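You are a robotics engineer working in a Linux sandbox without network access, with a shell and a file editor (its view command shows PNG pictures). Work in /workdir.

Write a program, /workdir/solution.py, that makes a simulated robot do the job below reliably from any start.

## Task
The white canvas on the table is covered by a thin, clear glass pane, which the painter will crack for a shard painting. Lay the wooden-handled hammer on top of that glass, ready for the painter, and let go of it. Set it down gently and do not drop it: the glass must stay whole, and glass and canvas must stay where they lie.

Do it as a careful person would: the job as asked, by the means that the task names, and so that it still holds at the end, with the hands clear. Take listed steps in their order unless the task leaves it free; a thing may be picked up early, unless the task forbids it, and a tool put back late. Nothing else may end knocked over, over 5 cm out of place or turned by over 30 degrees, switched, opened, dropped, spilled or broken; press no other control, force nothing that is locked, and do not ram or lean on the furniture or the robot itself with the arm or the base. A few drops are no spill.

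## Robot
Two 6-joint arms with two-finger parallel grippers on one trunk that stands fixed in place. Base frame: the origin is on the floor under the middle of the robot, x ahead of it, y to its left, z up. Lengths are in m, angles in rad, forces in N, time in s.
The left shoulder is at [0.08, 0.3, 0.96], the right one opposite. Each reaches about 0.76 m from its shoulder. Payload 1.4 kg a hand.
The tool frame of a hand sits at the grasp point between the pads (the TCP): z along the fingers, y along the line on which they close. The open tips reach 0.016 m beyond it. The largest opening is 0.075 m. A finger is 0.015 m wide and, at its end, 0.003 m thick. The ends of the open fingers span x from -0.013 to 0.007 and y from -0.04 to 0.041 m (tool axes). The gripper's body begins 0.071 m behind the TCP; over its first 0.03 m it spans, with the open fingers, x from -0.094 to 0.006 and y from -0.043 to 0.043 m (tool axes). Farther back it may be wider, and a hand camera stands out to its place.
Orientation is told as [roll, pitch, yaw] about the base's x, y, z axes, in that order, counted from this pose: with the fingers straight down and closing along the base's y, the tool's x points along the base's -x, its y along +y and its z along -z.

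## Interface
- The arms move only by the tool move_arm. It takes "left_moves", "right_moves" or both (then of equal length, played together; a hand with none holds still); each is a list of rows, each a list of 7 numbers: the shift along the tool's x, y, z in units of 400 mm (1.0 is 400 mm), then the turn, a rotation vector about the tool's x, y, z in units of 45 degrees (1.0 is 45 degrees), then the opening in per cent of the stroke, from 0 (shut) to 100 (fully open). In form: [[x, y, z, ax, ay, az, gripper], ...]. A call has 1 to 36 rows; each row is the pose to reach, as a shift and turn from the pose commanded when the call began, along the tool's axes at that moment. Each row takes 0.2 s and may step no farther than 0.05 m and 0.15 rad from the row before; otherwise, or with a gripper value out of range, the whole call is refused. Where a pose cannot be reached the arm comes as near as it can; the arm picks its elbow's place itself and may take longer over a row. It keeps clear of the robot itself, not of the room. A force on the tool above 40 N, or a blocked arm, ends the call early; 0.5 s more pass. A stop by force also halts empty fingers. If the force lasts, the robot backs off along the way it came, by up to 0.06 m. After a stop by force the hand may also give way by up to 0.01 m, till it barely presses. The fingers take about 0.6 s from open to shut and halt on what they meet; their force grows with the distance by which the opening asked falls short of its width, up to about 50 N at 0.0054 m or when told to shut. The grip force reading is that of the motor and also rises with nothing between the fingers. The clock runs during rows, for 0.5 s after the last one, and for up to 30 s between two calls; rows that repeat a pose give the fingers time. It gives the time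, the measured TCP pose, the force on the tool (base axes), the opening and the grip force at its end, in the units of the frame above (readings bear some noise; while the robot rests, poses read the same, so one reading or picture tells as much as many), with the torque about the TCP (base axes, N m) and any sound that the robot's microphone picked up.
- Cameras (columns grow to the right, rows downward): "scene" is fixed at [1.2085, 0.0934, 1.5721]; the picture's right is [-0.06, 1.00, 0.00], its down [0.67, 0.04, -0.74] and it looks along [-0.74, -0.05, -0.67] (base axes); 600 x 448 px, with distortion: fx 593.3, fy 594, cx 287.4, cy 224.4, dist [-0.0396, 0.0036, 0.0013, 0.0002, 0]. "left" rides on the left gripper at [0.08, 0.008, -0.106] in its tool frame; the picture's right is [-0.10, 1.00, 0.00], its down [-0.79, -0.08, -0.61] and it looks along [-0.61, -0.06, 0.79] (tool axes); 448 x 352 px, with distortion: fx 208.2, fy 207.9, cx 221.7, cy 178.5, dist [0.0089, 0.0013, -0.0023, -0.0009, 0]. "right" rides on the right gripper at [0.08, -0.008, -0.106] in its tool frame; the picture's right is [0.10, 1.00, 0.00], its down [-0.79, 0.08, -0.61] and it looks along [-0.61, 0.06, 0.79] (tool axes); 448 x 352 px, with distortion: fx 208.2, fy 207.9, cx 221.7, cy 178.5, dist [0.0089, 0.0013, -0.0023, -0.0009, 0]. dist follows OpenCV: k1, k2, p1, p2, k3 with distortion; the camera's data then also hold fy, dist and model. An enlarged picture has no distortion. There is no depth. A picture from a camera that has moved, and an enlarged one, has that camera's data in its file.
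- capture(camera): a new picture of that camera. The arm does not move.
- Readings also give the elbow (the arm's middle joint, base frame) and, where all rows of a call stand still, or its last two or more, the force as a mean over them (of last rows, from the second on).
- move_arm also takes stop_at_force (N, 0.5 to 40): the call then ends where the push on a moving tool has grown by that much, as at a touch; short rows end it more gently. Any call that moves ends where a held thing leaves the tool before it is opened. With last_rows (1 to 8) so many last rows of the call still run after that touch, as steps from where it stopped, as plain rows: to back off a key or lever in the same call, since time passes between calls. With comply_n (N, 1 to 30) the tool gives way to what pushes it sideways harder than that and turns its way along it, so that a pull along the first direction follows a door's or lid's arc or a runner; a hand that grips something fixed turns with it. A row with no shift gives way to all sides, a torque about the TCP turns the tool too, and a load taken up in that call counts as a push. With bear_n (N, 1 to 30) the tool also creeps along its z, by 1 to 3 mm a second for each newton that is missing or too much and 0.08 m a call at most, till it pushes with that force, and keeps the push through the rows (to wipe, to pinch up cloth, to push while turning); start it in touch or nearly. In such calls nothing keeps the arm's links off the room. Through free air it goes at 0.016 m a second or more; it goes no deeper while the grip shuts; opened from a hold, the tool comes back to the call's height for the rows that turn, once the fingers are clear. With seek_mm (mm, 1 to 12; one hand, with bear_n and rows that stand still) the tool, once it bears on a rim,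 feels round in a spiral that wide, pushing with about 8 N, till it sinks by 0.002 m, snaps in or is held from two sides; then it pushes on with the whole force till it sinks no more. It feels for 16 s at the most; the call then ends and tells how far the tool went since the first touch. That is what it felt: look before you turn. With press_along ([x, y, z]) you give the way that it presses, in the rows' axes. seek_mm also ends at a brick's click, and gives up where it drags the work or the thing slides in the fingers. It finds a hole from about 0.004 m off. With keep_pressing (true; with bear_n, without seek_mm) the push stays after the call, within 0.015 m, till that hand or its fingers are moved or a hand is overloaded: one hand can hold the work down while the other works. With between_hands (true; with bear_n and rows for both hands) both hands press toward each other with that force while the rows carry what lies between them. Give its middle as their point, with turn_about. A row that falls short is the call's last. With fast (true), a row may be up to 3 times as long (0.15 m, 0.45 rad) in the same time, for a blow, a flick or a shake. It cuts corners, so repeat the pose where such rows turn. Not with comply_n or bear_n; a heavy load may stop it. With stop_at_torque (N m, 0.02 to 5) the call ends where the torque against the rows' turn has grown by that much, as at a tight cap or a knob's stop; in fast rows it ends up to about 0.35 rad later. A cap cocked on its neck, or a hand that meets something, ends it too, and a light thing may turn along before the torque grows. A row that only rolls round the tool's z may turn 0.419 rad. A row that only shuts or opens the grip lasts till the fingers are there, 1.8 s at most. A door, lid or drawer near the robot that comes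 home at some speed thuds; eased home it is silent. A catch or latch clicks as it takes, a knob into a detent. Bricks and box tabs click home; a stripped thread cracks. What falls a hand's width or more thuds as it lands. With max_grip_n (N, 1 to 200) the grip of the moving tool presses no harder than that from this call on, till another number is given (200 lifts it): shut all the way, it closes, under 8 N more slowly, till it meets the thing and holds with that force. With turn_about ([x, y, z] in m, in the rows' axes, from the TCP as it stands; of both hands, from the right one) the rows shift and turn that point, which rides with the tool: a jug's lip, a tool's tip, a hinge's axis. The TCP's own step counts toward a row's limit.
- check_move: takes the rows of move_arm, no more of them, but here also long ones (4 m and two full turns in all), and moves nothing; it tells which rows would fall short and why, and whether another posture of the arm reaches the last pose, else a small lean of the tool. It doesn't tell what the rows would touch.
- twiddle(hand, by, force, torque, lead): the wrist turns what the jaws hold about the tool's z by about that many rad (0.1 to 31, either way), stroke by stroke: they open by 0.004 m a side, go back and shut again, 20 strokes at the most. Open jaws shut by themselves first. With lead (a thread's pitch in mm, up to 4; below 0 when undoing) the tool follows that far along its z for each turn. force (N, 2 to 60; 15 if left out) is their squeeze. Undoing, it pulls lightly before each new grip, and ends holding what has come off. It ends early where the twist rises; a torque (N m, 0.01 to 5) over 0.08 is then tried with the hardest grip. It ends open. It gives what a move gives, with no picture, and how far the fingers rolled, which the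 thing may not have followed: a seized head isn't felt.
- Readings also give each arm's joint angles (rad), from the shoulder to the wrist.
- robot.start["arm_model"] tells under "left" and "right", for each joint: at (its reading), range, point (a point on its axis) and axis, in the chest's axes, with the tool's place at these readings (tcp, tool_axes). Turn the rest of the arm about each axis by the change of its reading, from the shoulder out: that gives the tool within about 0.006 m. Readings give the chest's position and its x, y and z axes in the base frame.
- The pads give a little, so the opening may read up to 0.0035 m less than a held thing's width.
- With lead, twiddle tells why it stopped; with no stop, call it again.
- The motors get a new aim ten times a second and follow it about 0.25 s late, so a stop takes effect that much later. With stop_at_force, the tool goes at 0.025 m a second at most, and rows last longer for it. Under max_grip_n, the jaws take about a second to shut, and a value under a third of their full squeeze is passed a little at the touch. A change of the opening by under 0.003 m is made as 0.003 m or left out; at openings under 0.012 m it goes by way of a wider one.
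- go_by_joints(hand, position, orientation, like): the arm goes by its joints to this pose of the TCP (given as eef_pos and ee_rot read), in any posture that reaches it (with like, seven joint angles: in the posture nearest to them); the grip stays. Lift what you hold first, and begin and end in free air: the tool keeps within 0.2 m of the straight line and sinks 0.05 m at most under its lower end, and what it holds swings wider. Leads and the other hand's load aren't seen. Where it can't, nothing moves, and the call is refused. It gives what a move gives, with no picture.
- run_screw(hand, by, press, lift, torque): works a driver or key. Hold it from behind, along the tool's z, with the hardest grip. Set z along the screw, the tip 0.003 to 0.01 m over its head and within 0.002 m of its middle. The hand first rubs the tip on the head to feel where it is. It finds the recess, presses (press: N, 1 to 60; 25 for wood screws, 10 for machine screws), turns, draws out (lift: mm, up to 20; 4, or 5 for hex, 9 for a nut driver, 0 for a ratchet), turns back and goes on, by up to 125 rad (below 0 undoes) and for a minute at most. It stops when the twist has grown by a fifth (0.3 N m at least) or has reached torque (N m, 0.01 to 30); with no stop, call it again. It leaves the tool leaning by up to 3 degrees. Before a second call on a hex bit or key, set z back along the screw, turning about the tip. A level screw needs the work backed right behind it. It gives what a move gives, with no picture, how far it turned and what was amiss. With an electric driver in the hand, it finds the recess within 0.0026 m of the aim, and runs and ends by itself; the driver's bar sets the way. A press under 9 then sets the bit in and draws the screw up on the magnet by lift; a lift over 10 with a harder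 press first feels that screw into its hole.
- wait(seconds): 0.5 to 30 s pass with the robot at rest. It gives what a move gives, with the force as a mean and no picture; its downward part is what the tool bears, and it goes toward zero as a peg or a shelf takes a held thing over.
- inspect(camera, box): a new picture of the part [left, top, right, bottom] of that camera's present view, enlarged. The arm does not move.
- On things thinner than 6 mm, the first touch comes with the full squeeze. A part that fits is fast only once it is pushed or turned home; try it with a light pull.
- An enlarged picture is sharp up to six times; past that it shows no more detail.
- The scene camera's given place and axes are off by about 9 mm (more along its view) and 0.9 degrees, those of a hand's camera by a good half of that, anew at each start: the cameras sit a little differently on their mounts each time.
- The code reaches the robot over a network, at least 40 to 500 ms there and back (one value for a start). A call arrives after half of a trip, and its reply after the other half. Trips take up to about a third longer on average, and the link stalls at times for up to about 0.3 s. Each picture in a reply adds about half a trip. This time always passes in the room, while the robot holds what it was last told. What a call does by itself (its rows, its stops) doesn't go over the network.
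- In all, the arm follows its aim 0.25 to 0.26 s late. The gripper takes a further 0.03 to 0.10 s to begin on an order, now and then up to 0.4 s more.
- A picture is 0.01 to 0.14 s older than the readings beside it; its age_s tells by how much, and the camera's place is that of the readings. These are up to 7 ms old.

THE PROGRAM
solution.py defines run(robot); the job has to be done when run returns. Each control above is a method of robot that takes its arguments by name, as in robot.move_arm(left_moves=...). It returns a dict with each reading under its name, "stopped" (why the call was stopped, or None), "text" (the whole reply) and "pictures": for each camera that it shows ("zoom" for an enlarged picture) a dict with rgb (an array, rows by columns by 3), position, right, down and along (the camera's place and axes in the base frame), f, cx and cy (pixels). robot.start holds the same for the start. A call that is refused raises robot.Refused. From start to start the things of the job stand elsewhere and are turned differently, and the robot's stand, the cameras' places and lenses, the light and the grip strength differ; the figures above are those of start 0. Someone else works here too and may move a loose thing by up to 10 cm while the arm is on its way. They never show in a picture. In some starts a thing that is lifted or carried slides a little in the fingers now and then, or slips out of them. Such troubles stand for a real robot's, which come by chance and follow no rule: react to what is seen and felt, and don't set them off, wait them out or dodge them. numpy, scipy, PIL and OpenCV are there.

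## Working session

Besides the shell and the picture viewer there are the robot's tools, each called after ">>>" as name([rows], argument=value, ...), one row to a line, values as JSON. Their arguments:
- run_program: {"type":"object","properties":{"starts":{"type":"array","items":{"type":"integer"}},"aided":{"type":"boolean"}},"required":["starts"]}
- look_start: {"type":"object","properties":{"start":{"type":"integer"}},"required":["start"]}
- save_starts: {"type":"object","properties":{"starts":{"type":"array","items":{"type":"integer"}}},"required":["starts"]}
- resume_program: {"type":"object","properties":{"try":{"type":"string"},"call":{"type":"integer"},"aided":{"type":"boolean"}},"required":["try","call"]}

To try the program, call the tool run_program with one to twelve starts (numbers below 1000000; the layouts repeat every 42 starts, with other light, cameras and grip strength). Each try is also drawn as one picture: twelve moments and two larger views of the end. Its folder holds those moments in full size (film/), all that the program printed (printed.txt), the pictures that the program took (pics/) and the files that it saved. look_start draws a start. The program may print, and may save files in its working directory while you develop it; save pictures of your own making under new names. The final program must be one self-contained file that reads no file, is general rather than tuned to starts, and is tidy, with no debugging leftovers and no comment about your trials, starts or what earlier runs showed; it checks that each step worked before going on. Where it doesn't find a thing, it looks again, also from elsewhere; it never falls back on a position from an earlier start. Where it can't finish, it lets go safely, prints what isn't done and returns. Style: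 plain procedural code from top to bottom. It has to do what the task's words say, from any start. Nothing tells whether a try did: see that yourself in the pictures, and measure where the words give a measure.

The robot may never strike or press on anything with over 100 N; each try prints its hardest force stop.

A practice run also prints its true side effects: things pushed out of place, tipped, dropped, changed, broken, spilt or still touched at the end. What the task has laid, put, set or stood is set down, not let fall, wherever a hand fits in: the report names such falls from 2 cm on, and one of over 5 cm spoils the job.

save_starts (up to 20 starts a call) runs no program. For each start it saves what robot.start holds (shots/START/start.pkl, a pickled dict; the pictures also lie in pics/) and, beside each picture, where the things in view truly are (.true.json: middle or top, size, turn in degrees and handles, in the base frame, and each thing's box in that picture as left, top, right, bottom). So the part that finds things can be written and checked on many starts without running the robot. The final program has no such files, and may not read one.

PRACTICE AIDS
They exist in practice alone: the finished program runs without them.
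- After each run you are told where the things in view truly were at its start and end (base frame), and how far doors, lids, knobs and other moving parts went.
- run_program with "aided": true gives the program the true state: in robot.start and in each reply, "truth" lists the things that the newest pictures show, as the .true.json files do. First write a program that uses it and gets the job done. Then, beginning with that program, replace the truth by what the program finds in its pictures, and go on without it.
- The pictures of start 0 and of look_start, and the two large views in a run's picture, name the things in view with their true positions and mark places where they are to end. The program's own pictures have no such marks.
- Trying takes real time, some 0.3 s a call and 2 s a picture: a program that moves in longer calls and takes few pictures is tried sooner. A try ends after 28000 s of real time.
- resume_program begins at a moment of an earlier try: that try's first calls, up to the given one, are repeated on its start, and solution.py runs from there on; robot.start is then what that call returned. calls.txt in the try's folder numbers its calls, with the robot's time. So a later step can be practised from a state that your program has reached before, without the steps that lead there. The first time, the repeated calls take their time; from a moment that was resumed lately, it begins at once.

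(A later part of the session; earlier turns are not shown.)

```bash
cd /workdir; ls runs | sed 's/_start.*//' | uniq -c | tr '\n' ' '
```

```text
      1 004       1 005       1 006       1 007       1 008       1 009       1 010       1 011       1 012       1 013      12 014       3 015       2 016       2 017      12 018       1 019       1 020      12 021      12 022      10 023       1 024       6 025       6 026      10 027       6 028      12 029       6 030       6 031       6 032      12 033      12 034       4 035      10 043      12 044 
```

```bash
cd /workdir; awk '$1>=995 && $1<1032' runs/044_start343/log.txt | cut -c1-220 | sed 's/  */ /g; s/\[ /[/g' | head -20; python3 - <<'E'
import glob,re,numpy as np
out=[]
for f in sorted(glob.glob('/workdir/runs/03[1-9]*/log.txt')+glob.glob('/workdir/runs/04*/log.txt')):
    cur=None
    for l in open(f):
        if 'sweep error' in l and cur is None: cur=[]
        if cur is not None and 'lead' in l:
            v=[int(x) for x in re.findall(r'-?\d+',l.split('lead')[1].split(']')[0])]; cur.append(abs(.7*v[0]+.17*v[4]))
        if cur is not None and ('swept' in l or 'FAILED' in l): out.append((round(max(cur or [0])),f.split('/')[-2][4:],l.split()[0])); cur=None
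out.sort(); print(len(out),np.percentile([o[0] for o in out],[10,50,75,90])); print(out[-16:])
E
```

```text
 995.6 . r [-0.1 0.522 0.979 0.799 -0. 0.004] err [24 7 -4 1 0 -4] lead [2 1 -3 -9 0 -4] F [-14 2 -4] 0.075
 996.7 . r [-0.08 0.526 0.981 0.816 -0. 0.002] err [3 3 -5 -16 0 -2] lead [3 3 -5 -16 0 -2] F [-9 0 -2] 0.075
 997.5 . r [-0.073 0.532 0.967 0.775 -0.001 -0.002] err [-4 -3 8 25 1 2] lead [2 2 -1 -4 2 -2] F [-16 1 -6] 0.075
 998.4 . r [-0.075 0.534 0.967 0.78 -0.002 -0.002] err [-2 -5 8 20 2 2] lead [1 -3 6 14 3 0] F [5 0 0] 0.075
 999.2 . r [-0.075 0.53 0.972 0.79 -0. -0.002] err [-1 -1 3 10 0 2] lead [0 -3 9 22 3 2] F [16 -1 3] 0.075
 999.2 fit hand #148 0.919 [0.92 -0.264 0.9 ] -111 vs guess [5. 7. 19.] [-5.1 2. 0.4] vs truth [-1. 22. 28.] [-5.1 2. -0. ] tilt 10 [0.848, 0.89]
 999.2 fit scene #149 0.88 [0.916 -0.257 0.87 ] -111 vs truth [-6. 15. 2.] [-0. -0. -0.3] tilt 10 [0.848, 0.89]
 999.2 glass [0.496 -0.011 1.571] 0.944
 999.2 search 2 0 inf
 999.2 search 76 270 66.119
 999.2 PLAN r:sweep(0.144,-0.055 b108 t75 sl-71)->T(0.90,-0.30,-111) c66.1
85 [10.  18.  21.  24.6]
[(23, 'start343', '820.0'), (23, 'start44', '505.5'), (23, 'start49', '148.2'), (23, 'start49', '80.9'), (24, 'start1125', '185.3'), (24, 'start301', '176.0'), (24, 'start343', '404.1'), (25, 'start1125', '256.7'), (26, 'start343', '544.5'), (28, 'start128', '174.9'), (29, 'start312', '64.7'), (31, 'start254', '289.8'), (34, 'start254', '87.6'), (37, 'start343', '477.1'), (48, 'start343', '622.8'), (69, 'start343', '713.8')]
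```

```bash
cd /workdir; ls dev dev/src; wc -l dev/src/*.py; cat dev/build.py
```

```text
dev:
brief.py
build.py
cams.py
common.py
exp_head.py
fitstat.py
lib0.py
lib1.py
mont.py
occl.py
plot.py
show.py
sol_v1.py
sol_v2.py
sol_v3.py
sol_v5_final.py
src
src_v3
src_v4
src_v5
src_v6
src_v7
src_v8
stops.py
sum.py
sweepdir.py
sweepstat.py
t_case.py
t_edge.py
t_finger.py
t_fit.py
t_glass.py
t_glass2.py
t_glass3.py
t_lay.py
t_mount.py
t_plan.py
t_scene.py
t_sim.py
t_sim2.py

dev/src:
a_head.py
b_vision.py
c_fit.py
d_arm.py
e_plan.py
f_job.py
g_dev.py
   57 dev/src/a_head.py
  132 dev/src/b_vision.py
  114 dev/src/c_fit.py
  224 dev/src/d_arm.py
  322 dev/src/e_plan.py
  437 dev/src/f_job.py
   29 dev/src/g_dev.py
 1315 total
import glob,sys,types
def source(dev=True,parts=None):
    s=''.join(open(f).read() for f in sorted(glob.glob('/workdir/dev/src/*.py')) if parts is None or f.split('/')[-1][0] in parts)
    if not dev: s=''.join(l for l in s.splitlines(True) if '#DEV' not in l)
    return s.rstrip('\n')+'\n'
def module(parts=None):
    src=source(True,parts).replace("{'grip': grip, 'to': aim}","{'grip': grip, 'to': aim, 'end': end}"); m=types.ModuleType('sol'); open('/tmp/sol_dev.py','w').write(src); exec(compile(src,'/tmp/sol_dev.py','exec'),m.__dict__); return m
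if __name__=='__main__':
    open('/workdir/solution.py','w').write(source('final' not in sys.argv))
```

```bash
cd /workdir; cat dev/src/a_head.py dev/src/b_vision.py dev/src/c_fit.py dev/src/d_arm.py
```

```text
"""Lay the hammer on the glass pane that covers the canvas.

The program looks, plans one move of the hammer, makes it and looks again, until it
sees the hammer lying on the glass.  A hammer out of reach is first drawn nearer, and
one that no single grip can take to the glass is set down on the table in between.

A place is (x, y, heading) in the base frame; the hammer's heading runs from its butt
to its head.  A pose is (position, rotation matrix).
"""
import cv2
import numpy as np
from scipy.spatial.transform import Rotation

UP = np.array([0., 0., 1.])

# The table and the things on it (m).
TABLE = .86
GLASS_TOP = TABLE + .022
GLASS_HALF = np.array([.1975, .1475])
CANVAS_HALF = GLASS_HALF + .005

# The hammer in its own axes: x from the butt to the head, z up, origin in the middle.
HALF_THICK = .0105
BUTT, HEAD, BALANCE, HEAD_HALF = -.161, .151, .085, .062
YELLOW = (.055, .090)
HANDLE_CUTS = [(-.161, .0146, .0105), (-.11, .0146, .0103), (.03, .0108, .0086),
               (.141, .0106, .0080)]  # x, half width, half height
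HEAD_CUTS = [(.062, .141, .157, .0095), (0., .141, .161, .0105), (-.018, .143, .160, .0100),
             (-.062, .146, .155, .0062)]  # y, inner x, outer x, half height

# A finger in the tool's axes: z, the x of its back edge, and its thickness.
FINGER_CUTS = [(.016, -.003, .003), (.005, -.014, .0035), (-.01, -.024, .0062),
               (-.03, -.036, .013), (-.067, -.058, .027)]


def turn(axes, angles):
    return Rotation.from_euler(axes, angles).as_matrix()


def wrap(angle):
    return (angle + np.pi) % (2 * np.pi) - np.pi


def to_base(places, points):
    """Points given in the axes of one or many places, in the base frame."""
    places, points = np.asarray(places, float)[..., None, :], np.asarray(points, float)
    c, s = np.cos(places[..., 2]), np.sin(places[..., 2])
    return np.stack([places[..., 0] + c * points[..., 0] - s * points[..., 1],
                     places[..., 1] + s * points[..., 0] + c * points[..., 1]], -1)


def outside(rectangle, half, points):
    """How far points lie outside a rectangle; below zero inside it."""
    local = (points[..., :2] - rectangle[:2]) @ turn('z', rectangle[2])[:2, :2]
    return (np.abs(local) - half).max(-1)


# ---------------------------------------------------------------- seeing

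MAP_CORNER, MAP_SIZE = np.array([.15, -.85]), np.array([1.1, 1.7])


def project(picture, points):
    """Pixels of points in the base frame; far off the picture for those behind it."""
    offset = points - picture['position']
    depth = np.maximum(offset @ picture['along'], 1e-3)
    x, y = offset @ picture['right'] / depth, offset @ picture['down'] / depth
    k1, k2, p1, p2 = picture.get('dist', np.zeros(5))[:4]
    r2 = np.minimum(x * x + y * y, 3.)
    gain = 1 + k1 * r2 + k2 * r2 * r2
    tilt_x = np.where(r2 < 3., 2 * p1 * x * y + p2 * (r2 + 2 * x * x), 0.)
    tilt_y = np.where(r2 < 3., 2 * p2 * x * y + p1 * (r2 + 2 * y * y), 0.)
    return np.stack([picture['cx'] + picture['f'] * (x * gain + tilt_x),
                     picture['cy'] + picture.get('fy', picture['f']) * (y * gain + tilt_y)], -1)


def map_points(step):
    axes = [corner + np.arange(0, size, step) for corner, size in zip(MAP_CORNER, MAP_SIZE)]
    return np.stack(np.meshgrid(*axes, indexing='ij'), -1)


def balanced(picture):
    """The picture's colours as shares of those of the white table cover."""
    rgb = picture['rgb'].astype(np.float32) + 4
    grey = rgb.min(-1)
    return rgb / np.median(rgb[grey >= .75 * np.percentile(grey, 97)], 0)


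def sample(image, pixels):
    pixels = pixels.astype(np.float32)
    return cv2.remap(image, pixels[..., 0], pixels[..., 1], cv2.INTER_LINEAR)


def top_view(picture, height, step, image=None):
    """The picture, or an image of its size, laid flat at that height: rows along x, columns y."""
    flat = map_points(step)
    pixels = project(picture, np.dstack([flat, np.full(flat.shape[:2], height)]))
    return sample(balanced(picture) if image is None else image, pixels)


def colour_cues(colours):
    """How orange, how dark and how yellow each pixel is."""
    red, green, blue = np.moveaxis(np.log(colours + .04), -1, 0)
    return np.stack([red - blue, -red, green - blue - (red - green)])


def find_glass(picture):
    """The glass's place, by the dark outline round its bright top, or None.

    Outline that the robot hides, or that lies off the picture, counts for a little.
    """
    step = .0025
    grey = top_view(picture, GLASS_TOP, step).mean(-1)
    in_sight = top_view(picture, GLASS_TOP, step, np.float32(~picture['hidden']))
    in_sight = cv2.erode(in_sight, np.ones((5, 5)))
    side = int(np.hypot(*grey.shape))
    best_score, best = .48, None
    global PEAKS; PEAKS = []  #DEV
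    for angle in np.radians(np.arange(0, 90, 1.5)):
        axes = turn('z', angle)[:2, :2]
        shift = np.array(grey.shape) / 2 - axes @ [side / 2, side / 2]
        view, known = (cv2.warpAffine(image, np.c_[axes[::-1, ::-1], shift[::-1]], (side, side),
                                      flags=cv2.INTER_LINEAR | cv2.WARP_INVERSE_MAP)
                       for image in (grey, in_sight))
        rims = {}
        for axis in (0, 1):
            smooth = cv2.blur(view, (11, 1) if axis == 0 else (1, 11))
            for sign in (-1, 1):
                inner = np.minimum(np.roll(smooth, 2 * sign, axis), np.roll(smooth, 4 * sign, axis))
                rims[axis, sign] = np.clip((inner - smooth) / .06, 0, 1) * (inner > .5) * known
        marked = np.maximum(np.maximum.reduce(list(rims.values())), known * (view < .5))
        for quarter, half in enumerate((GLASS_HALF, GLASS_HALF[::-1])):
            rows, columns = np.round(half / step).astype(int)
            sides = []
            for (axis, sign), rim in rims.items():
                line = cv2.blur(rim + .25 * (1 - known),
                                (2 * columns, 1) if axis == 0 else (1, 2 * rows))
                line = .1 * line + .9 * cv2.dilate(line, np.ones((7, 1) if axis == 0 else (1, 7)))
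                sides.append(np.roll(line, -sign * (rows, columns)[axis], axis))
            score = (.7 * np.mean(sides, 0) + .3 * np.min(sides, 0)
                     - .6 * cv2.blur(marked, (2 * columns - 16, 2 * rows - 16)))
            peak = np.unravel_index(score.argmax(), score.shape)
            PEAKS.append((score[peak], *(MAP_CORNER + step * (axes @ peak + shift)), np.degrees(angle) + quarter * 90))  #DEV
            if score[peak] > best_score:
                centre = MAP_CORNER + step * (axes @ peak + shift)
                best_score, best = score[peak], np.r_[centre, angle + quarter * np.pi / 2]
    global DEBUG; DEBUG = best_score  #DEV
    return best


def find_table(picture, glass):
    """The outline of the bright table cover, as a convex polygon in the base frame."""
    step = .01
    bright = (top_view(picture, TABLE, step).max(-1) > .5).astype(np.uint8)
    canvas = outside(glass, CANVAS_HALF, map_points(step)) < 0
    bright[canvas] = 1
    for operation, size in ((cv2.MORPH_CLOSE, 5), (cv2.MORPH_OPEN, 13)):
        disc = cv2.getStructuringElement(cv2.MORPH_ELLIPSE, (size, size))
        bright = cv2.morphologyEx(bright, operation, disc)
    labels = cv2.connectedComponents(bright)[1]
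    cells = np.argwhere(labels == labels[canvas].max())
    return MAP_CORNER + step * cv2.convexHull(cells.astype(np.int32))[:, 0]


def spot_hammer(picture):
    """The place in a scene picture that looks most like the hammer."""
    step = .004
    orange, dark, yellow = colour_cues(top_view(picture, TABLE + .014, step))
    wood = np.clip((orange - .3) / .5, 0, 1) * (dark < 1.4)
    cues = wood, np.clip((dark - .3) / .6, 0, 1) * (1 - wood), np.clip((yellow - .25) / .4, 0, 1)
    cells = np.stack(np.meshgrid(*[np.arange(-50, 51) * step] * 2, indexing='ij'), -1)
    best_score, best = -np.inf, None
    for heading in np.radians(np.arange(0, 360, 4)):
        x, y = np.moveaxis(cells @ turn('z', heading)[:2, :2], -1, 0)
        shapes = ((np.abs(x + .01) < .15, np.abs(y), .011, 1.),
                  (np.abs(y) < HEAD_HALF, np.abs(x - HEAD), .009, .5),
                  (np.abs(y) < .01, np.abs(x - np.mean(YELLOW)), .018, .3))
        score = 0
        for cue, (span, off, half, weight) in zip(cues, shapes):
            core, flank = span & (off < half), span & (np.abs(off - half - .02) < .008)
            kernel = weight * (core / core.sum() - flank / flank.sum())
            score = score + cv2.filter2D(cue, -1, kernel, borderType=cv2.BORDER_CONSTANT)
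        peak = np.unravel_index(score.argmax(), score.shape)
        if score[peak] > best_score:
            best_score, best = score[peak], np.r_[MAP_CORNER + step * np.array(peak), heading]
    global DEBUG; DEBUG = best_score  #DEV
    return best


def hammer_parts():
    """The corners of the hammer's convex pieces, each with the cue that marks it."""
    around = np.radians(np.arange(15, 360, 30))
    oval = np.c_[np.cos(around), np.sin(around)]
    oval = np.sign(oval) * np.abs(oval) ** .75
    handle = [np.c_[np.full(len(oval), x), oval * (width, height)]
              for x, width, height in HANDLE_CUTS]
    head = [np.array([(x, y, z) for x in (inner, outer) for z in (-height, height)])
            for y, inner, outer, height in HEAD_CUTS]
    return [(np.vstack(pair), cue) for cue, cuts in enumerate((handle, head))
            for pair in zip(cuts, cuts[1:])]


def finger_parts(width):
    """The same for the two dark fingers, in the tool's axes."""
    fingers = [[np.array([(.006, side * width / 2, z), (.006, side * (width / 2 + thick), z),
                          (back, side * width / 2, z)]) for z, back, thick in FINGER_CUTS]
               for side in (-1, 1)]
    return [(np.vstack(pair), 1) for cuts in fingers for pair in zip(cuts, cuts[1:])]


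def outline(picture, parts, pose):
    """Points on a shape's outline, with their outward normals in the picture and cues."""
    pieces = []
    for corners, cue in parts:
        placed = corners @ pose[1].T + pose[0]
        if ((placed - picture['position']) @ picture['along']).min() > .01:
            pixels = project(picture, placed).astype(np.float32)
            order = cv2.convexHull(pixels, returnPoints=False)[:, 0]
            pieces.append((corners[order], pixels[order], cue))
    samples = []
    for corners, pixels, cue in pieces:
        for i in range(len(corners)):
            run = pixels[i] - pixels[i - 1]
            length = np.linalg.norm(run) + 1e-6
            normal = np.array([run[1], -run[0]]) / length
            count = int(min(length, 2.2 * np.sqrt(length)) * (1 if cue or length > 20 else .5))
            for share in (np.arange(count) + .5) / max(count, 1):
                point = corners[i - 1] + share * (corners[i] - corners[i - 1])
                beside = project(picture, pose[1] @ point + pose[0]) + 1.5 * normal
                if all(cv2.pointPolygonTest(other, beside.tolist(), False) < 0
                       for _, other, _ in pieces):
                    samples.append(np.r_[point, normal, cue])
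    return np.reshape(samples, (-1, 6))


def fit_shape(picture, parts, guess, spread, blurs, pivot, hidden=None):
    """A shape's pose near a guess, and the share of its outline that shows there.

    spread is how far the guess may be off: shifts, and turns about the pivot, in base axes.
    The outline is matched to the picture's edges, which are blurred less and less.
    """
    cues = colour_cues(balanced(picture))[:2]
    seen = np.ones(cues.shape[1:], np.float32) if hidden is None else np.float32(~hidden)
    random = np.random.default_rng(0)

    def moved(changes):
        turns = Rotation.from_rotvec(changes[..., 3:] * spread[3:]).as_matrix()
        return pivot + changes[..., :3] * spread[:3] + turns @ (guess[0] - pivot), turns @ guess[1]

    def pixels_of(changes, edge):
        positions, rotations = moved(changes)
        return project(picture, edge[:, :3] @ rotations.swapaxes(1, 2) + positions[:, None])

    def contrast(changes, edge, images, blur):
        pixels, across = pixels_of(changes, edge), 1.2 * blur * edge[:, 3:5]
        inner, outer = sample(images, pixels - across), sample(images, pixels + across)
        step = np.where(edge[:, 5] == 0, (inner - outer)[..., 0], (inner - outer)[..., 1])
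        return np.where(inner[..., 2] * outer[..., 2] > .99, np.tanh(step / .6), .2)

    def refine(mean):
        scatter = .3 * np.eye(6)
        for blur, images in zip(blurs, pyramid):
            edge = outline(picture, parts, moved(mean))
            if len(edge):
                edge = edge[sample(seen, pixels_of(mean[None], edge))[0] > .99]
            if len(edge) < 30:
                return -np.inf, 0., mean
            slopes = pixels_of(mean + 1e-3 * np.eye(6), edge) - pixels_of(mean[None], edge)
            slopes = (slopes * edge[:, 3:5]).sum(-1) / 1e-3
            scatter += np.linalg.inv(slopes @ slopes.T / len(edge) / blur ** 2 + np.eye(6))
            for _ in range(7):
                changes = random.multivariate_normal(mean, scatter, 500)
                score = contrast(changes, edge, images, blur).mean(1) - .004 * (changes ** 2).sum(1)
                elite = changes[np.argsort(score)[-35:]]
                scatter = .3 * scatter + .7 * (elite - mean).T @ (elite - mean) / len(elite)
                mean = elite.mean(0)
        shown = (contrast(mean[None], edge, images, blur)[0] > .25).sum() / max(len(edge), 100)
        return shown + score.max(), shown, mean

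    pyramid = [np.dstack([cv2.GaussianBlur(cue * seen, (0, 0), blur)
                          / (cv2.GaussianBlur(seen, (0, 0), blur) + 1e-3) for cue in cues] + [seen])
               for blur in blurs]
    fits = [refine(np.zeros(6)), refine(np.zeros(6))]
    while len(fits) < 8 and max(fit[1] for fit in fits) < .9:
        fits.append(refine(random.normal(size=6)))
    _, shown, best = max(fits, key=lambda fit: fit[0])
    return moved(best), shown


def gripper_mask(picture, hand_pose, width):
    """The pixels of a hand camera's picture that the gripper itself covers."""
    mask = np.zeros(picture['rgb'].shape[:2], np.uint8)
    inner = width / 2
    shapes = [[(x, side * y, z) for x in (-.02, .007) for y, z in
               ((inner, .016), (inner + .004, .016), (inner, -.067), (inner + .028, -.067))]
              for side in (-1, 1)]
    shapes.append([(x, y, z) for x in (-.09, .008) for y in (-.065, .065) for z in (-.055, -.12)])
    for corners in shapes:
        pixels = project(picture, np.array(corners) @ hand_pose[1].T + hand_pose[0])
        cv2.fillConvexPoly(mask, cv2.convexHull(pixels.astype(np.int32)), 1)
    return cv2.dilate(mask, np.ones((15, 15))) > 0


# ---------------------------------------------------------------- moving an arm

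# A posture is (swing about the base, wrist's radius, TCP's height, tilt, lean, roll).
BASE = {'left': np.array([.06, .3, .96]), 'right': np.array([.06, -.3, .96])}
SHOULDER, UPPER_ARM, FOREARM, WRIST_LINK = .02, .264, .2522, .074
ELBOW_ZERO, WRIST_LIMIT, LEAN_LIMIT, ROLL_LIMIT = .2375, 1.53, 1.5, 2.05
WRIST = np.array([-.0435, 0., -.1666])  # in the tool's axes
DOWN = np.diag([-1., 1., -1.])
STROKE = .075
HAND_RADII = np.array([0] * 4 + [.008] * 12 + [.04, .02])
TRAVEL_HEIGHT = GLASS_TOP + .07
MOST_LAG = np.array([.06, .025, .06, .2, .12, .12])

# Postures of the left arm; the right one mirrors them.
FOLDED, STRETCHED = np.array([1.25, .25, 1., .25, 0, 0]), np.array([1.5, .46, 1.08, .85, 0, 0])
LOOK_ACROSS, LOOK_AHEAD = np.array([-.5, .3, 1.15, .55, 0, 0]), np.array([.1, .3, 1.15, .55, 0, 0])


def posture_of(side, pose):
    """The posture that puts the hand at a pose; works on arrays of poses too."""
    position, rotation = pose
    wrist = position + rotation @ WRIST - BASE[side]
    swing = np.arctan2(wrist[..., 1], wrist[..., 0])
    c, s = np.cos(swing)[..., None], np.sin(swing)[..., None]
    ahead = c * rotation[..., 0, :] + s * rotation[..., 1, :]
    across = c * rotation[..., 1, :] - s * rotation[..., 0, :]
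    tilt = np.arctan2(ahead[..., 2], -rotation[..., 2, 2])
    back = -np.cos(tilt)[..., None] * ahead - np.sin(tilt)[..., None] * rotation[..., 2, :]
    return np.stack([swing, np.hypot(wrist[..., 0], wrist[..., 1]), position[..., 2], tilt,
                     np.arcsin(across[..., 2]), np.arctan2(-back[..., 1], back[..., 0])], -1)


def pose_of(side, posture):
    swing, radius, height, tilt, lean, roll = posture
    rotation = turn('ZY', [swing, -tilt]) @ DOWN @ turn('XZ', [-lean, roll])
    position = BASE[side] + radius * np.array([np.cos(swing), np.sin(swing), 0]) - rotation @ WRIST
    return np.r_[position[:2], height], rotation


def arm_limits(posture):
    """How much farther out the wrist could go (m), and how much farther down it could bend."""
    _, radius, height, tilt, lean, roll = np.moveaxis(posture, -1, 0)
    rise = (-WRIST[2] * np.cos(tilt) * np.cos(lean)
            - WRIST[0] * (np.sin(tilt) * np.cos(roll) - np.cos(tilt) * np.sin(lean) * np.sin(roll)))
    out = radius - SHOULDER - WRIST_LINK * np.sin(tilt)
    up = height + rise + WRIST_LINK * np.cos(tilt) - BASE['left'][2]
    bend = np.arccos(np.clip((out ** 2 + up ** 2 - UPPER_ARM ** 2 - FOREARM ** 2)
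                             / (2 * UPPER_ARM * FOREARM), -1, 1))
    slope = np.arctan2(up, out) + np.arctan2(FOREARM * np.sin(bend),
                                             UPPER_ARM + FOREARM * np.cos(bend))
    wrist_bend = np.pi / 2 - tilt + slope - bend - ELBOW_ZERO
    return np.sqrt((UPPER_ARM + FOREARM - .0015) ** 2 - up ** 2) - out, WRIST_LIMIT - wrist_bend


def within_reach(posture):
    """The nearest posture that the joints allow."""
    posture = np.array(posture, float)
    posture[4:] = np.clip(posture[4:], (-LEAN_LIMIT, -ROLL_LIMIT), (LEAN_LIMIT, ROLL_LIMIT))
    for _ in range(4):
        posture[1] += min(arm_limits(posture)[0], 0)
        posture[3] -= min(arm_limits(posture)[1], 0)
    return posture


def undersides(side, pose, opening):
    """The low points of a hand: fingertip corners, gripper body, wrist and, last, the camera."""
    half, body = opening / 2 + .002, max(opening / 2 + .026, .043)
    points = np.array([(x, y, .016) for x in (.007, -.013) for y in (-half, half)]
                      + [(x, y, z) for x in (.006, -.044, -.094) for y in (-body, body)
                         for z in (-.067, -.1)]
                      + [WRIST, (.08, .008 * np.sign(BASE[side][1]), -.106)])
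    return pose[0][..., None, :] + points @ pose[1].swapaxes(-1, -2) - np.outer(HAND_RADII, UP)


def new_arm(robot, side):
    """What is kept of an arm: its command, its goal, the lag between, and its camera's mount."""
    arm = {'robot': robot, 'side': side, 'reply': robot.start, 'opening': STROKE,
           'lag': np.zeros(6), 'mount': np.zeros(3), 'fingers_shown': .5}
    start_afresh(arm)
    return arm


def hand_pose(arm):
    reply, side = arm['reply'], arm['side']
    return np.array(reply[side + '_eef_pos']), turn('xyz', reply[side + '_ee_rot']) @ DOWN


def start_afresh(arm):
    """Go on from where the hand is, keeping only the lead that holds it up."""
    arm['command'] = arm['goal'] = posture_of(arm['side'], hand_pose(arm))
    arm['lag'], arm['push'] = np.maximum(arm['lag'], 0) * (0, 0, 1, 1, 0, 0), 0.


def follow(arm, postures, speed=1., rest=0):
    """Move smoothly through the postures. Returns whether the move ran to its end."""
    side = arm['side']
    corners = np.array([arm['command']] + [posture + arm['lag'] for posture in postures])
    path = np.vstack([np.linspace(a, b, 6) for a, b in zip(corners, corners[1:])])
    path = np.array([within_reach(posture) for posture in path])
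    poses = [pose_of(side, posture) for posture in path]
    steps = [max(np.linalg.norm(b[0] - a[0]) / .03,
                 Rotation.from_matrix(a[1].T @ b[1]).magnitude() / .09) + 1e-9
             for a, b in zip(poses, poses[1:])]
    along = np.r_[0, np.cumsum(steps)]
    share = np.linspace(0, 1, 1 + int(np.ceil(along[-1] / speed)))[1:]
    share = np.r_[share * share * (3 - 2 * share), np.ones(rest)]
    path = np.array([np.interp(share * along[-1], along, values) for values in path.T]).T
    for first in range(0, len(path), 20):
        origin, axes = pose_of(side, arm['command'])
        rows = []
        for posture in path[first:first + 20]:
            position, rotation = pose_of(side, posture)
            twist = Rotation.from_matrix(axes.T @ rotation).as_rotvec()
            rows.append([*(axes.T @ (position - origin) / .4), *(twist / (np.pi / 4)),
                         100 * arm['opening'] / STROKE])
        try:
            arm['reply'] = arm['robot'].move_arm(**{side + '_moves': rows})
        except arm['robot'].Refused:
            say('!! refused')  #DEV
            start_afresh(arm)
            return False
        arm['command'] = posture
        trace(arm, postures[-1])  #DEV
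        if arm['reply']['stopped'] or 'out of reach' in arm['reply']['text']:
            start_afresh(arm)
            return False
    arm['goal'] = np.array(postures[-1])
    return True


def learn_lag(arm, gain=1., lowering=True):
    """Add what the soft joints fell short by to the lead that the command keeps."""
    error = within_reach(arm['goal']) - posture_of(arm['side'], hand_pose(arm))
    if not lowering:
        error[2] = max(error[2], 0)
    arm['lag'] = np.clip(arm['lag'] + gain * error, -MOST_LAG, MOST_LAG)
    return max(np.abs(error * (.6, 1, 1, .15, .15, .1)))


def settle(arm, tolerance=.003, lowering=True):
    """Correct the command until the hand reads what it should."""
    for _ in range(4):
        if learn_lag(arm, .9, lowering) < tolerance:
            break
        if not follow(arm, [arm['goal']], .4):
            return False
    return True


def set_opening(arm, opening):
    """Open or shut the fingers, and tell the width at which they came to rest."""
    arm['opening'] = opening
    follow(arm, [arm['goal']], rest=4)
    return arm['reply'][arm['side'] + '_width']


def travel(arm, target):
    """Take the empty hand to a posture: up first, across well above everything, then down."""
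    way = np.linspace(arm['goal'], target, 8)
    for posture in way:
        lowest = undersides(arm['side'], pose_of(arm['side'], posture), STROKE)[:, 2].min()
        posture[2] += max(TRAVEL_HEIGHT - lowest, 0)
    arm['lag'] = arm['lag'] * (0, 0, 1, .5, 0, 0)
    if way[0, 2] - arm['goal'][2] > .01:
        follow(arm, way[:1], .6)
        settle(arm, .012)
    arrived = follow(arm, way[1:]) and settle(arm, .012)
    if arrived and way[-1, 2] - target[2] > .002:
        arrived = follow(arm, [target], .5)
    return arrived and settle(arm, .005)


def mirrored(arm, posture):
    return posture * (np.sign(BASE[arm['side']][1]), 1, 1, 1, 1, 1)


def park(arm, posture=FOLDED):
    """Take the arm away to its own side, out of the scene camera's way.

    The last step names the pose outright, so that errors in the kept command don't add up.
    """
    target = mirrored(arm, posture)
    if np.abs(target - arm['goal']).max() < .02:
        return
    if not any(travel(arm, target) for _ in range(4)):
        return
    position, rotation = pose_of(arm['side'], target)
    try:
        arm['reply'] = arm['robot'].go_by_joints(
            hand=arm['side'], position=list(position),
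            orientation=list(Rotation.from_matrix(rotation @ DOWN).as_euler('xyz')))
        arm.update(command=target, goal=target, lag=np.zeros(6))
    except arm['robot'].Refused:
        pass


def feel_down(arm, expected, patience, slack=.035):
    """Sink in small steps until the hand stays put though its command goes on down.

    Returns the height at which it met something, or None once it is the slack below the expected
    height.  Higher up it is more patient: friction in the joints can hold it for a few steps.
    """
    step, heights = .004, []
    while len(heights) < 40 and follow(arm, [arm['goal'] - (0, 0, step, 0, 0, 0)]):
        heights.append(hand_pose(arm)[0][2])
        steps = patience + int(np.clip((heights[-1] - expected - .004) / step, 0, 3))
        if len(heights) > steps and np.ptp(heights[-1 - steps:]) < .2 * step * steps:
            arm['push'] = step * steps
            gap = np.array([0, 0, heights[-1] - arm['goal'][2], 0, 0, 0])
            arm['goal'], arm['lag'] = arm['goal'] + gap, arm['lag'] - gap
            return heights[-1]
        if heights[-1] < expected - slack:
            break
        if len(heights) > 1 and heights[-2] - heights[-1] > .5 * step:
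            learn_lag(arm, np.array([.5, .5, 0, .3, .3, .3]))
    return None


def ease(arm, share=1.):
    """Take back a share of the push with which the hand met something."""
    arm['lag'] = arm['lag'] + (0, 0, share * arm['push'], 0, 0, 0)
    arm['push'] *= 1 - share
```

```bash
cd /workdir; cat dev/src/e_plan.py
```

```text
# ---------------------------------------------------------------- planning

HEAD_CORNERS = np.array([(.157, HEAD_HALF), (.141, HEAD_HALF), (.155, -HEAD_HALF),
                         (.146, -HEAD_HALF), (.161, 0)])
HANDLE_POINTS = np.array([(BUTT, .015), (BUTT, -.015)]
                         + [(x, 0) for x in (-.11, -.06, -.01, .04, .09)])
HAMMER_OUTLINE = np.vstack([HEAD_CORNERS, HANDLE_POINTS])
FRICTION_RADIUS = .11  # how widely the hammer's weight is spread about its point of balance
CARRY_RISE = .05
SWEEP_GAP = .016
LONGEST_ARM = SHOULDER + UPPER_ARM + FOREARM + WRIST_LINK


def make_grip(side, kind, point, bearing, tilt, roll=0., opening=STROKE, cost=0., pull=None):
    """A hand's pose in the hammer's axes, with its fingertips just above the table.

    bearing is the way the fingers point, seen from above; the angles are in degrees.
    A grip that pinches has its TCP at the point.  One that only pushes has its lowest fingertip
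    there, and a pull: the direction in which the hand moves, and that in which the hammer follows.
    """
    rotation = turn('ZY', np.radians([bearing, -tilt])) @ DOWN @ turn('z', np.radians(roll))
    shape = undersides(side, (np.zeros(3), rotation), opening)
    tip = shape[shape[:2, 2].argmin()]
    position = np.r_[point, .002 - HALF_THICK - tip[2]]
    if pull is not None:
        position += (-tip[0], -tip[1], .009 * (kind == 'hook'))
    camera = shape[-1] + position
    over_hammer = abs(camera[1]) < .04 and abs(camera[0]) < .185
    room = camera[2] - (HALF_THICK if over_hammer else -HALF_THICK)
    cost += np.inf if room < .004 else .8 * np.exp(-(room - .004) / .008)
    sideways = turn('z', np.radians(bearing))[:, 1] * np.sign(roll) * (kind == 'sweep')
    return {'side': side, 'kind': kind, 'pose': (position, rotation), 'opening': opening,
            'cost': cost, 'point': np.array(point), 'pull': pull, 'tip': tip @ rotation,
            'sideways': sideways}


def carrying_grips(side):
    """Level grips on the handle near the point of balance."""
    return [make_grip(side, 'carry', (x, 0), bearing, tilt, cost=cost)
            for x, cost in ((.07, .15), (BALANCE, 0), (.1, .05), (.115, .2))
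            for bearing in (0, 180) for tilt in (0, 12, 24, 32, 38, 43, 47, 50)]


def dragging_grips(side):
    """Level grips that only draw the hammer along: on the handle, or on an end of the head."""
    grips = [make_grip(side, 'drag', (x, 0), bearing, tilt, cost=2 * (.05 - x))
             for x in (-.14, -.1, -.06, -.02, .02, .05)
             for bearing in (0, 180) for tilt in (0, 15, 28, 38, 45, 50)]
    for tilt in (25, 38, 45, 50):
        for askew in range(-30, 31, 10):
            twisted = (askew / 16) ** 2
            grips += [make_grip(side, 'drag', (x, 0), 180 + askew, tilt, 0, .056, .2 + twisted)
                      for x in (.1, .112) if tilt > 40]
            grips += [make_grip(side, 'drag', (HEAD, end * y), askew - 90 * end, tilt, 0, .05,
                                cost + twisted)
                      for end in (-1, 1) for y, cost in ((.042, .2), (.052, .6))]
    return grips


def hooking_grips(side):
    """A fingertip hooked over the head. Rolling lifts the camera, so the hand can tilt farther."""
    return [make_grip(side, 'hook', (HEAD - depth, end * .028), 180 + askew, tilt, end * roll,
                      STROKE if roll else .056, cost + (askew / 55) ** 2 + (tilt - 45) / 40, (0, 0))
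            for tilt, roll in ((50, 0), (50, 15), (55, 25), (55, 45), (60, 35), (60, 50), (64, 32))
            for askew in range(-40, 41, 10) for end in (-1, 1)
            for depth, cost in ((.035, .6), (.028, 1.1))]


def sweeping_grips(side):
    """The hand on its side, with the straight edge of its lower finger at a corner of the head.

    It pushes sideways and somewhat backward, and friction takes the head along.
    """
    attitudes = (50, 45, STROKE), (56, 45, STROKE), (62, 50, STROKE), (69, 70, .05), (75, 78, .06)
    grips = []
    for bearing in range(0, 360, 6):
        for way in (-1, 1):
            axes = turn('z', np.radians(bearing))[:2, :2] * (1, way)
            corner = HEAD_CORNERS[(HEAD_CORNERS @ axes[:, 1]).argmin()]
            beyond, beside = ((HANDLE_POINTS - corner) @ axes).T
            pull = bearing + way * np.array([114, 105])
            grips += [make_grip(side, 'sweep', corner + overlap * axes[:, 0], bearing, tilt,
                                way * roll, opening, cost + (tilt - 50) / 60, pull)
                      for overlap, cost in ((.028, 1.), (.021, 1.3), (.014, 2.2))
                      for tilt, roll, opening in attitudes
                      if np.maximum(beyond - overlap - .02, beside - .03).min() > 0]
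    return grips


def usable(family):
    return [grip for side in BASE for grip in family(side) if grip['cost'] < np.inf]


def lying(places, surface):
    """The hammer's pose, or poses, when it lies flat at these places."""
    places = np.asarray(places, float)
    position = np.concatenate([places[..., :2], 0 * places[..., :1] + surface + HALF_THICK], -1)
    return position, Rotation.from_rotvec(places[..., 2:] * UP).as_matrix()


def place_of(pose):
    return np.r_[pose[0][:2], np.arctan2(pose[1][1, 0], pose[1][0, 0])]


def compose(outer, inner):
    return outer[0] + outer[1] @ inner[0], outer[1] @ inner[1]


def tipped(pose, angle):
    """A pose in the axes of a lying hammer, after the hammer has tipped up on its head."""
    rotation, pivot = turn('y', angle), np.array([HEAD, 0, -HALF_THICK])
    return compose((pivot - rotation @ pivot, rotation), pose)


def nearness(margin, scale, weight):
    """A cost that grows as a margin shrinks, and is infinite once it is used up."""
    return np.where(margin < 0, np.inf, weight * np.exp(-np.abs(margin) / scale))


def strain(grip, hammers, glass, tip=0.):
    """How near this grip on a hammer at these poses comes to the arm's limits or the canvas."""
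    hands = compose(hammers, tipped(grip['pose'], tip))
    postures = posture_of(grip['side'], hands)
    swing, radius, _, _, lean, roll = np.abs(postures.T)
    raised = postures + (0, 0, CARRY_RISE * (grip['kind'] == 'carry'), 0, 0, 0)
    costs = (nearness(arm_limits(postures)[0], .008, .8) + nearness(radius - .27, .04, .4)
             + nearness(arm_limits(raised)[1] - .08, .1, .4) + nearness(1.3 - swing, .15, .3)
             + nearness(1.1 - lean, .2, .3) + nearness(1.85 - roll, .2, .3))
    free = costs < np.inf
    shape = undersides(grip['side'], (hands[0][free], hands[1][free]), grip['opening'])
    above = shape[..., 2] - GLASS_TOP + .02 * (HAND_RADII == 0) * (hammers[0][free, 2:] > GLASS_TOP)
    gap = np.maximum(outside(glass, CANVAS_HALF, shape) - HAND_RADII, 2 * above).min(-1)
    costs[free] += nearness(gap, .012, 2.7) + nearness(gap, .004, 4.)
    return costs


def canvas_room(places, glass):
    """How far a hammer at these places stays from the canvas."""
    return outside(glass, CANVAS_HALF, to_base(places, HAMMER_OUTLINE)).min(-1)


def edge_room(places, table):
    """How much room a hammer at these places has to the table's edge; its butt may stick out."""
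    edges = np.roll(table, -1, 0) - table
    inward = np.c_[-edges[:, 1], edges[:, 0]] / np.linalg.norm(edges, axis=1)[:, None]
    inside = (to_base(places, HAMMER_OUTLINE) @ inward.T - (table * inward).sum(1)).min(-1)
    return (inside - np.interp(HAMMER_OUTLINE[:, 0], (BUTT, 0), (-.07, .025))).min(-1)


def glass_margins(places, glass):
    """How far the hammer's head, and how far all of it, lies inside the glass's edge."""
    return [-outside(glass, GLASS_HALF, to_base(places, points)).max(-1)
            for points in (HEAD_CORNERS, HAMMER_OUTLINE)]


def end_cost(places, glass):
    """How poor these places are for the hammer to end at."""
    head, whole = glass_margins(places, glass)
    off_centre = np.linalg.norm(places[..., :2] - glass[:2], axis=-1)
    return ((np.maximum(.035 - head, 0) / .011) ** 2 + np.maximum(.035 - whole, 0) / .017
            + (off_centre / .085) ** 2)


def grid(*axes):
    return np.stack(np.meshgrid(*axes, indexing='ij'), -1).reshape(-1, len(axes))


def carrying_moves(glass, table):
    """For each carrying grip: where best to take the hammer, and what the rest of the job costs."""
    headings = np.radians(np.arange(0, 360, 10))
    on_glass = grid(np.arange(-.09, .091, .01), np.arange(-.09, .091, .01), headings)
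    on_glass[:, :2] += glass[:2]
    on_glass = on_glass[end_cost(on_glass, glass) < 18]
    on_table = grid(np.arange(.3, .9, .025), np.arange(-.6, .7, .025), headings[::2])
    room = np.minimum(canvas_room(on_table, glass), edge_room(on_table, table)) - .035
    on_table, cramped = on_table[room > 0], nearness(room[room > 0], .02, .5)
    ends, glass_poses = end_cost(on_glass, glass), lying(on_glass, GLASS_TOP)
    moves = []
    for grip in usable(carrying_grips):
        tips = (0., .08, .15) if grip['pose'][1][0, 2] < -.65 else (0.,)
        costs = np.array([strain(grip, glass_poses, glass, tip) + ends + 6 * tip for tip in tips])
        tip, best = np.unravel_index(costs.argmin(), costs.shape)
        moves.append({'grip': grip, 'to': on_glass[best], 'surface': GLASS_TOP, 'tip': tips[tip],
                      'cost': 1 + grip['cost'] + costs.min()})
    if len(on_table):
        table_poses = lying(on_table, TABLE)
        strains = np.array([strain(move['grip'], table_poses, glass) for move in moves])
        for _ in range(2):
            onward = (strains + [[move['cost']] for move in moves]).min(0) + cramped
            for move, there in zip(moves, strains):
                total = 1 + move['grip']['cost'] + there + onward
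                best = total.argmin()
                if total[best] < move['cost']:
                    move.update(to=on_table[best], surface=TABLE, tip=0., cost=total[best])
    return [move for move in moves if move['cost'] < np.inf]


def drawn(place, point, lengths, directions, turns):
    """The hammer's places once a point of it has been moved, and it has turned about that point."""
    shifts = lengths[:, None] * np.c_[np.cos(directions), np.sin(directions)]
    places = np.c_[to_base(place, point)[0] + shifts, place[2] + turns]
    places[:, :2] = to_base(places, -point)[:, 0]
    return places


def pushed(place, grip, lengths):
    """The hammer's places once it has been pushed that far at one point, trailing behind it."""
    x, y = grip['point'] - (BALANCE, 0)
    direction = np.radians(grip['pull'][1])
    lever, angle = np.hypot(x, y), wrap(np.arctan2(y, x) - direction)
    decay = np.exp(-lengths * lever / (FRICTION_RADIUS ** 2 + lever ** 2))
    turns = 2 * np.arctan(np.tan(angle / 2) * decay) - angle
    return drawn(place, grip['point'], lengths, np.full(len(lengths), place[2] + direction), turns)


def pulls_of(grip, place, glass, table):
    """The free ways to draw the hammer with a grip: where it is aimed, where it ends, the cost."""
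    if grip['pull'] is None:
        pulls = grid([.05, .09, .13, .17], np.arange(16) * np.pi / 8, [-.6, -.3, 0, .3, .6])
    else:
        pulls = grid([.03, .045, .06, .08, .1, .13], [place[2] + np.radians(grip['pull'][0])], [0])
    from_canvas = min(canvas_room(place, glass) - .005, .025)
    from_edge = min(edge_room(place, table) - .005, .025)
    free = np.ones(len(pulls), bool)
    for share in (.3, .65, 1.):
        lengths, directions, turns = (pulls * (share, 1, share)).T
        aims = drawn(place, grip['point'], lengths, directions, turns)
        ends = aims if grip['pull'] is None else pushed(place, grip, lengths)
        costs, room = strain(grip, lying(aims, TABLE), glass), edge_room(ends, table)
        free &= ((costs < np.inf) & (canvas_room(ends, glass) > from_canvas)
                 & (room > min(from_edge, -.03)))
    costs += 2 * lengths + .6 * np.abs(turns) + 250 * np.maximum(from_edge - room, 0)
    return aims[free], ends[free], costs[free]


def remoteness(places, glass):
    """How hard the hammer's head and its nearest part are to reach, as a distance."""
    points, distances = to_base(places, np.vstack([[HEAD, 0], HAMMER_OUTLINE])), []
    for base in BASE.values():
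        distance = np.linalg.norm(points - base[:2], axis=-1)
        hands = points + (base[:2] - points) * .1 / distance[..., None]
        distances.append(distance + .4 * np.clip(.07 - outside(glass, CANVAS_HALF, hands), 0, .14))
    distances = np.min(distances, 0)
    return .3 * distances[..., 0] + .7 * distances.min(-1)


def ranked(grips, hammer, glass):
    """Of grips paired with their costs, those that can be made on this hammer, cheapest first."""
    starts = []
    for cost, grip in grips:
        position, rotation = compose(hammer, grip['pose'])
        if np.linalg.norm(position + rotation @ WRIST - BASE[grip['side']]) < LONGEST_ARM:
            starts.append((cost + strain(grip, (hammer[0][None], hammer[1][None]), glass)[0], grip))
    return sorted((start for start in starts if start[0] < 12), key=lambda start: start[0])


def drawing_move(place, grips, followers, budget, glass, table):
    """The first of a chain of moves that draws the hammer to where a follower can take it.

    grips and followers come paired with their costs.  The most promising chain is extended, as
    often as the budget allows; if none gets there, the one that gains the most is taken.
    """
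    least = min(cost for cost, _ in followers)
    chains, visited, best = [(0., 0., place, None)], set(), {'cost': np.inf}
    while chains and budget and chains[-1][0] < best['cost']:
        _, spent, start, first = chains.pop()
        starts, budget = ranked(grips, lying(start, TABLE), glass), budget - 1
        options = [(spent + 1 + cost + effort, end, first or {'grip': grip, 'to': aim})
                   for cost, grip in starts[:20] + starts[20::1 + len(starts) // 60]
                   for aim, end, effort in zip(*pulls_of(grip, start, glass, table))]
        if not options:
            continue
        costs, ends, firsts = map(np.array, zip(*sorted(options, key=lambda option: option[0])))
        poses, left = lying(ends, TABLE), remoteness(ends, glass)
        gained = remoteness(place, glass) - left
        unfinished = np.where(gained > .005, 80 - 400 * np.minimum(gained, .05), np.inf)
        finished = [cost + strain(grip, poses, glass) for cost, grip in followers]
        totals = costs + np.min([unfinished, *finished], 0)
        if totals.min() < best['cost']:
            best = dict(firsts[totals.argmin()], surface=TABLE, tip=0., cost=totals.min())
        hopes = costs + least + 3 + 400 * np.maximum(left - .655, 0)
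        for chain in zip(hopes, costs, ends, firsts):
            cell = tuple(np.round(chain[2] / (.012, .012, .1)))
            if cell not in visited:
                visited.add(cell)
                chains.append(chain)
        chains.sort(key=lambda chain: -chain[0])
    say('search', budget, len(chains), best['cost'])  #DEV
    return best


def plan(hammer, glass, table, failed):
    """The best next move of the hammer, or None; grips like those that failed cost more."""
    def doubt(grip):
        alike = [other for other in failed if np.abs(other['pose'][1] - grip['pose'][1]).max() < .2
                 and (other['side'], other['kind']) == (grip['side'], grip['kind'])]
        return .4 * len(alike) ** 2

    def priced(grips):
        return [(grip['cost'] + doubt(grip), grip) for grip in grips]

    carries = carrying_moves(glass, table)
    if not carries:
        return None
    followers = [(move['cost'] + doubt(move['grip']), move['grip']) for move in carries]
    moves = [dict(move, cost=cost + strain(grip, (hammer[0][None], hammer[1][None]), glass)[0])
             for move, (cost, grip) in zip(carries, followers)]
    least = min(move['cost'] for move in carries)
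    if hammer[0][2] < GLASS_TOP and min(move['cost'] for move in moves) > least + 1.2:
        place, pinches = place_of(hammer), priced(usable(dragging_grips))
        drag = drawing_move(place, pinches, followers, 3, glass, table)
        onward = least + 1.8  # what the job costs once the hammer is pinched
        if drag['cost'] < 40:
            onward = drag['cost'] - ranked(pinches, lying(place, TABLE), glass)[0][0]
        followers += [(onward + cost, grip) for cost, grip in pinches]
        pushers = priced(usable(hooking_grips) + usable(sweeping_grips))
        budget = 1 if drag['cost'] < 12 else 200
        moves += [drag, drawing_move(place, pushers, followers, budget, glass, table)]
    best = min(moves, key=lambda move: move['cost'])
    return best if best['cost'] < np.inf else None
```

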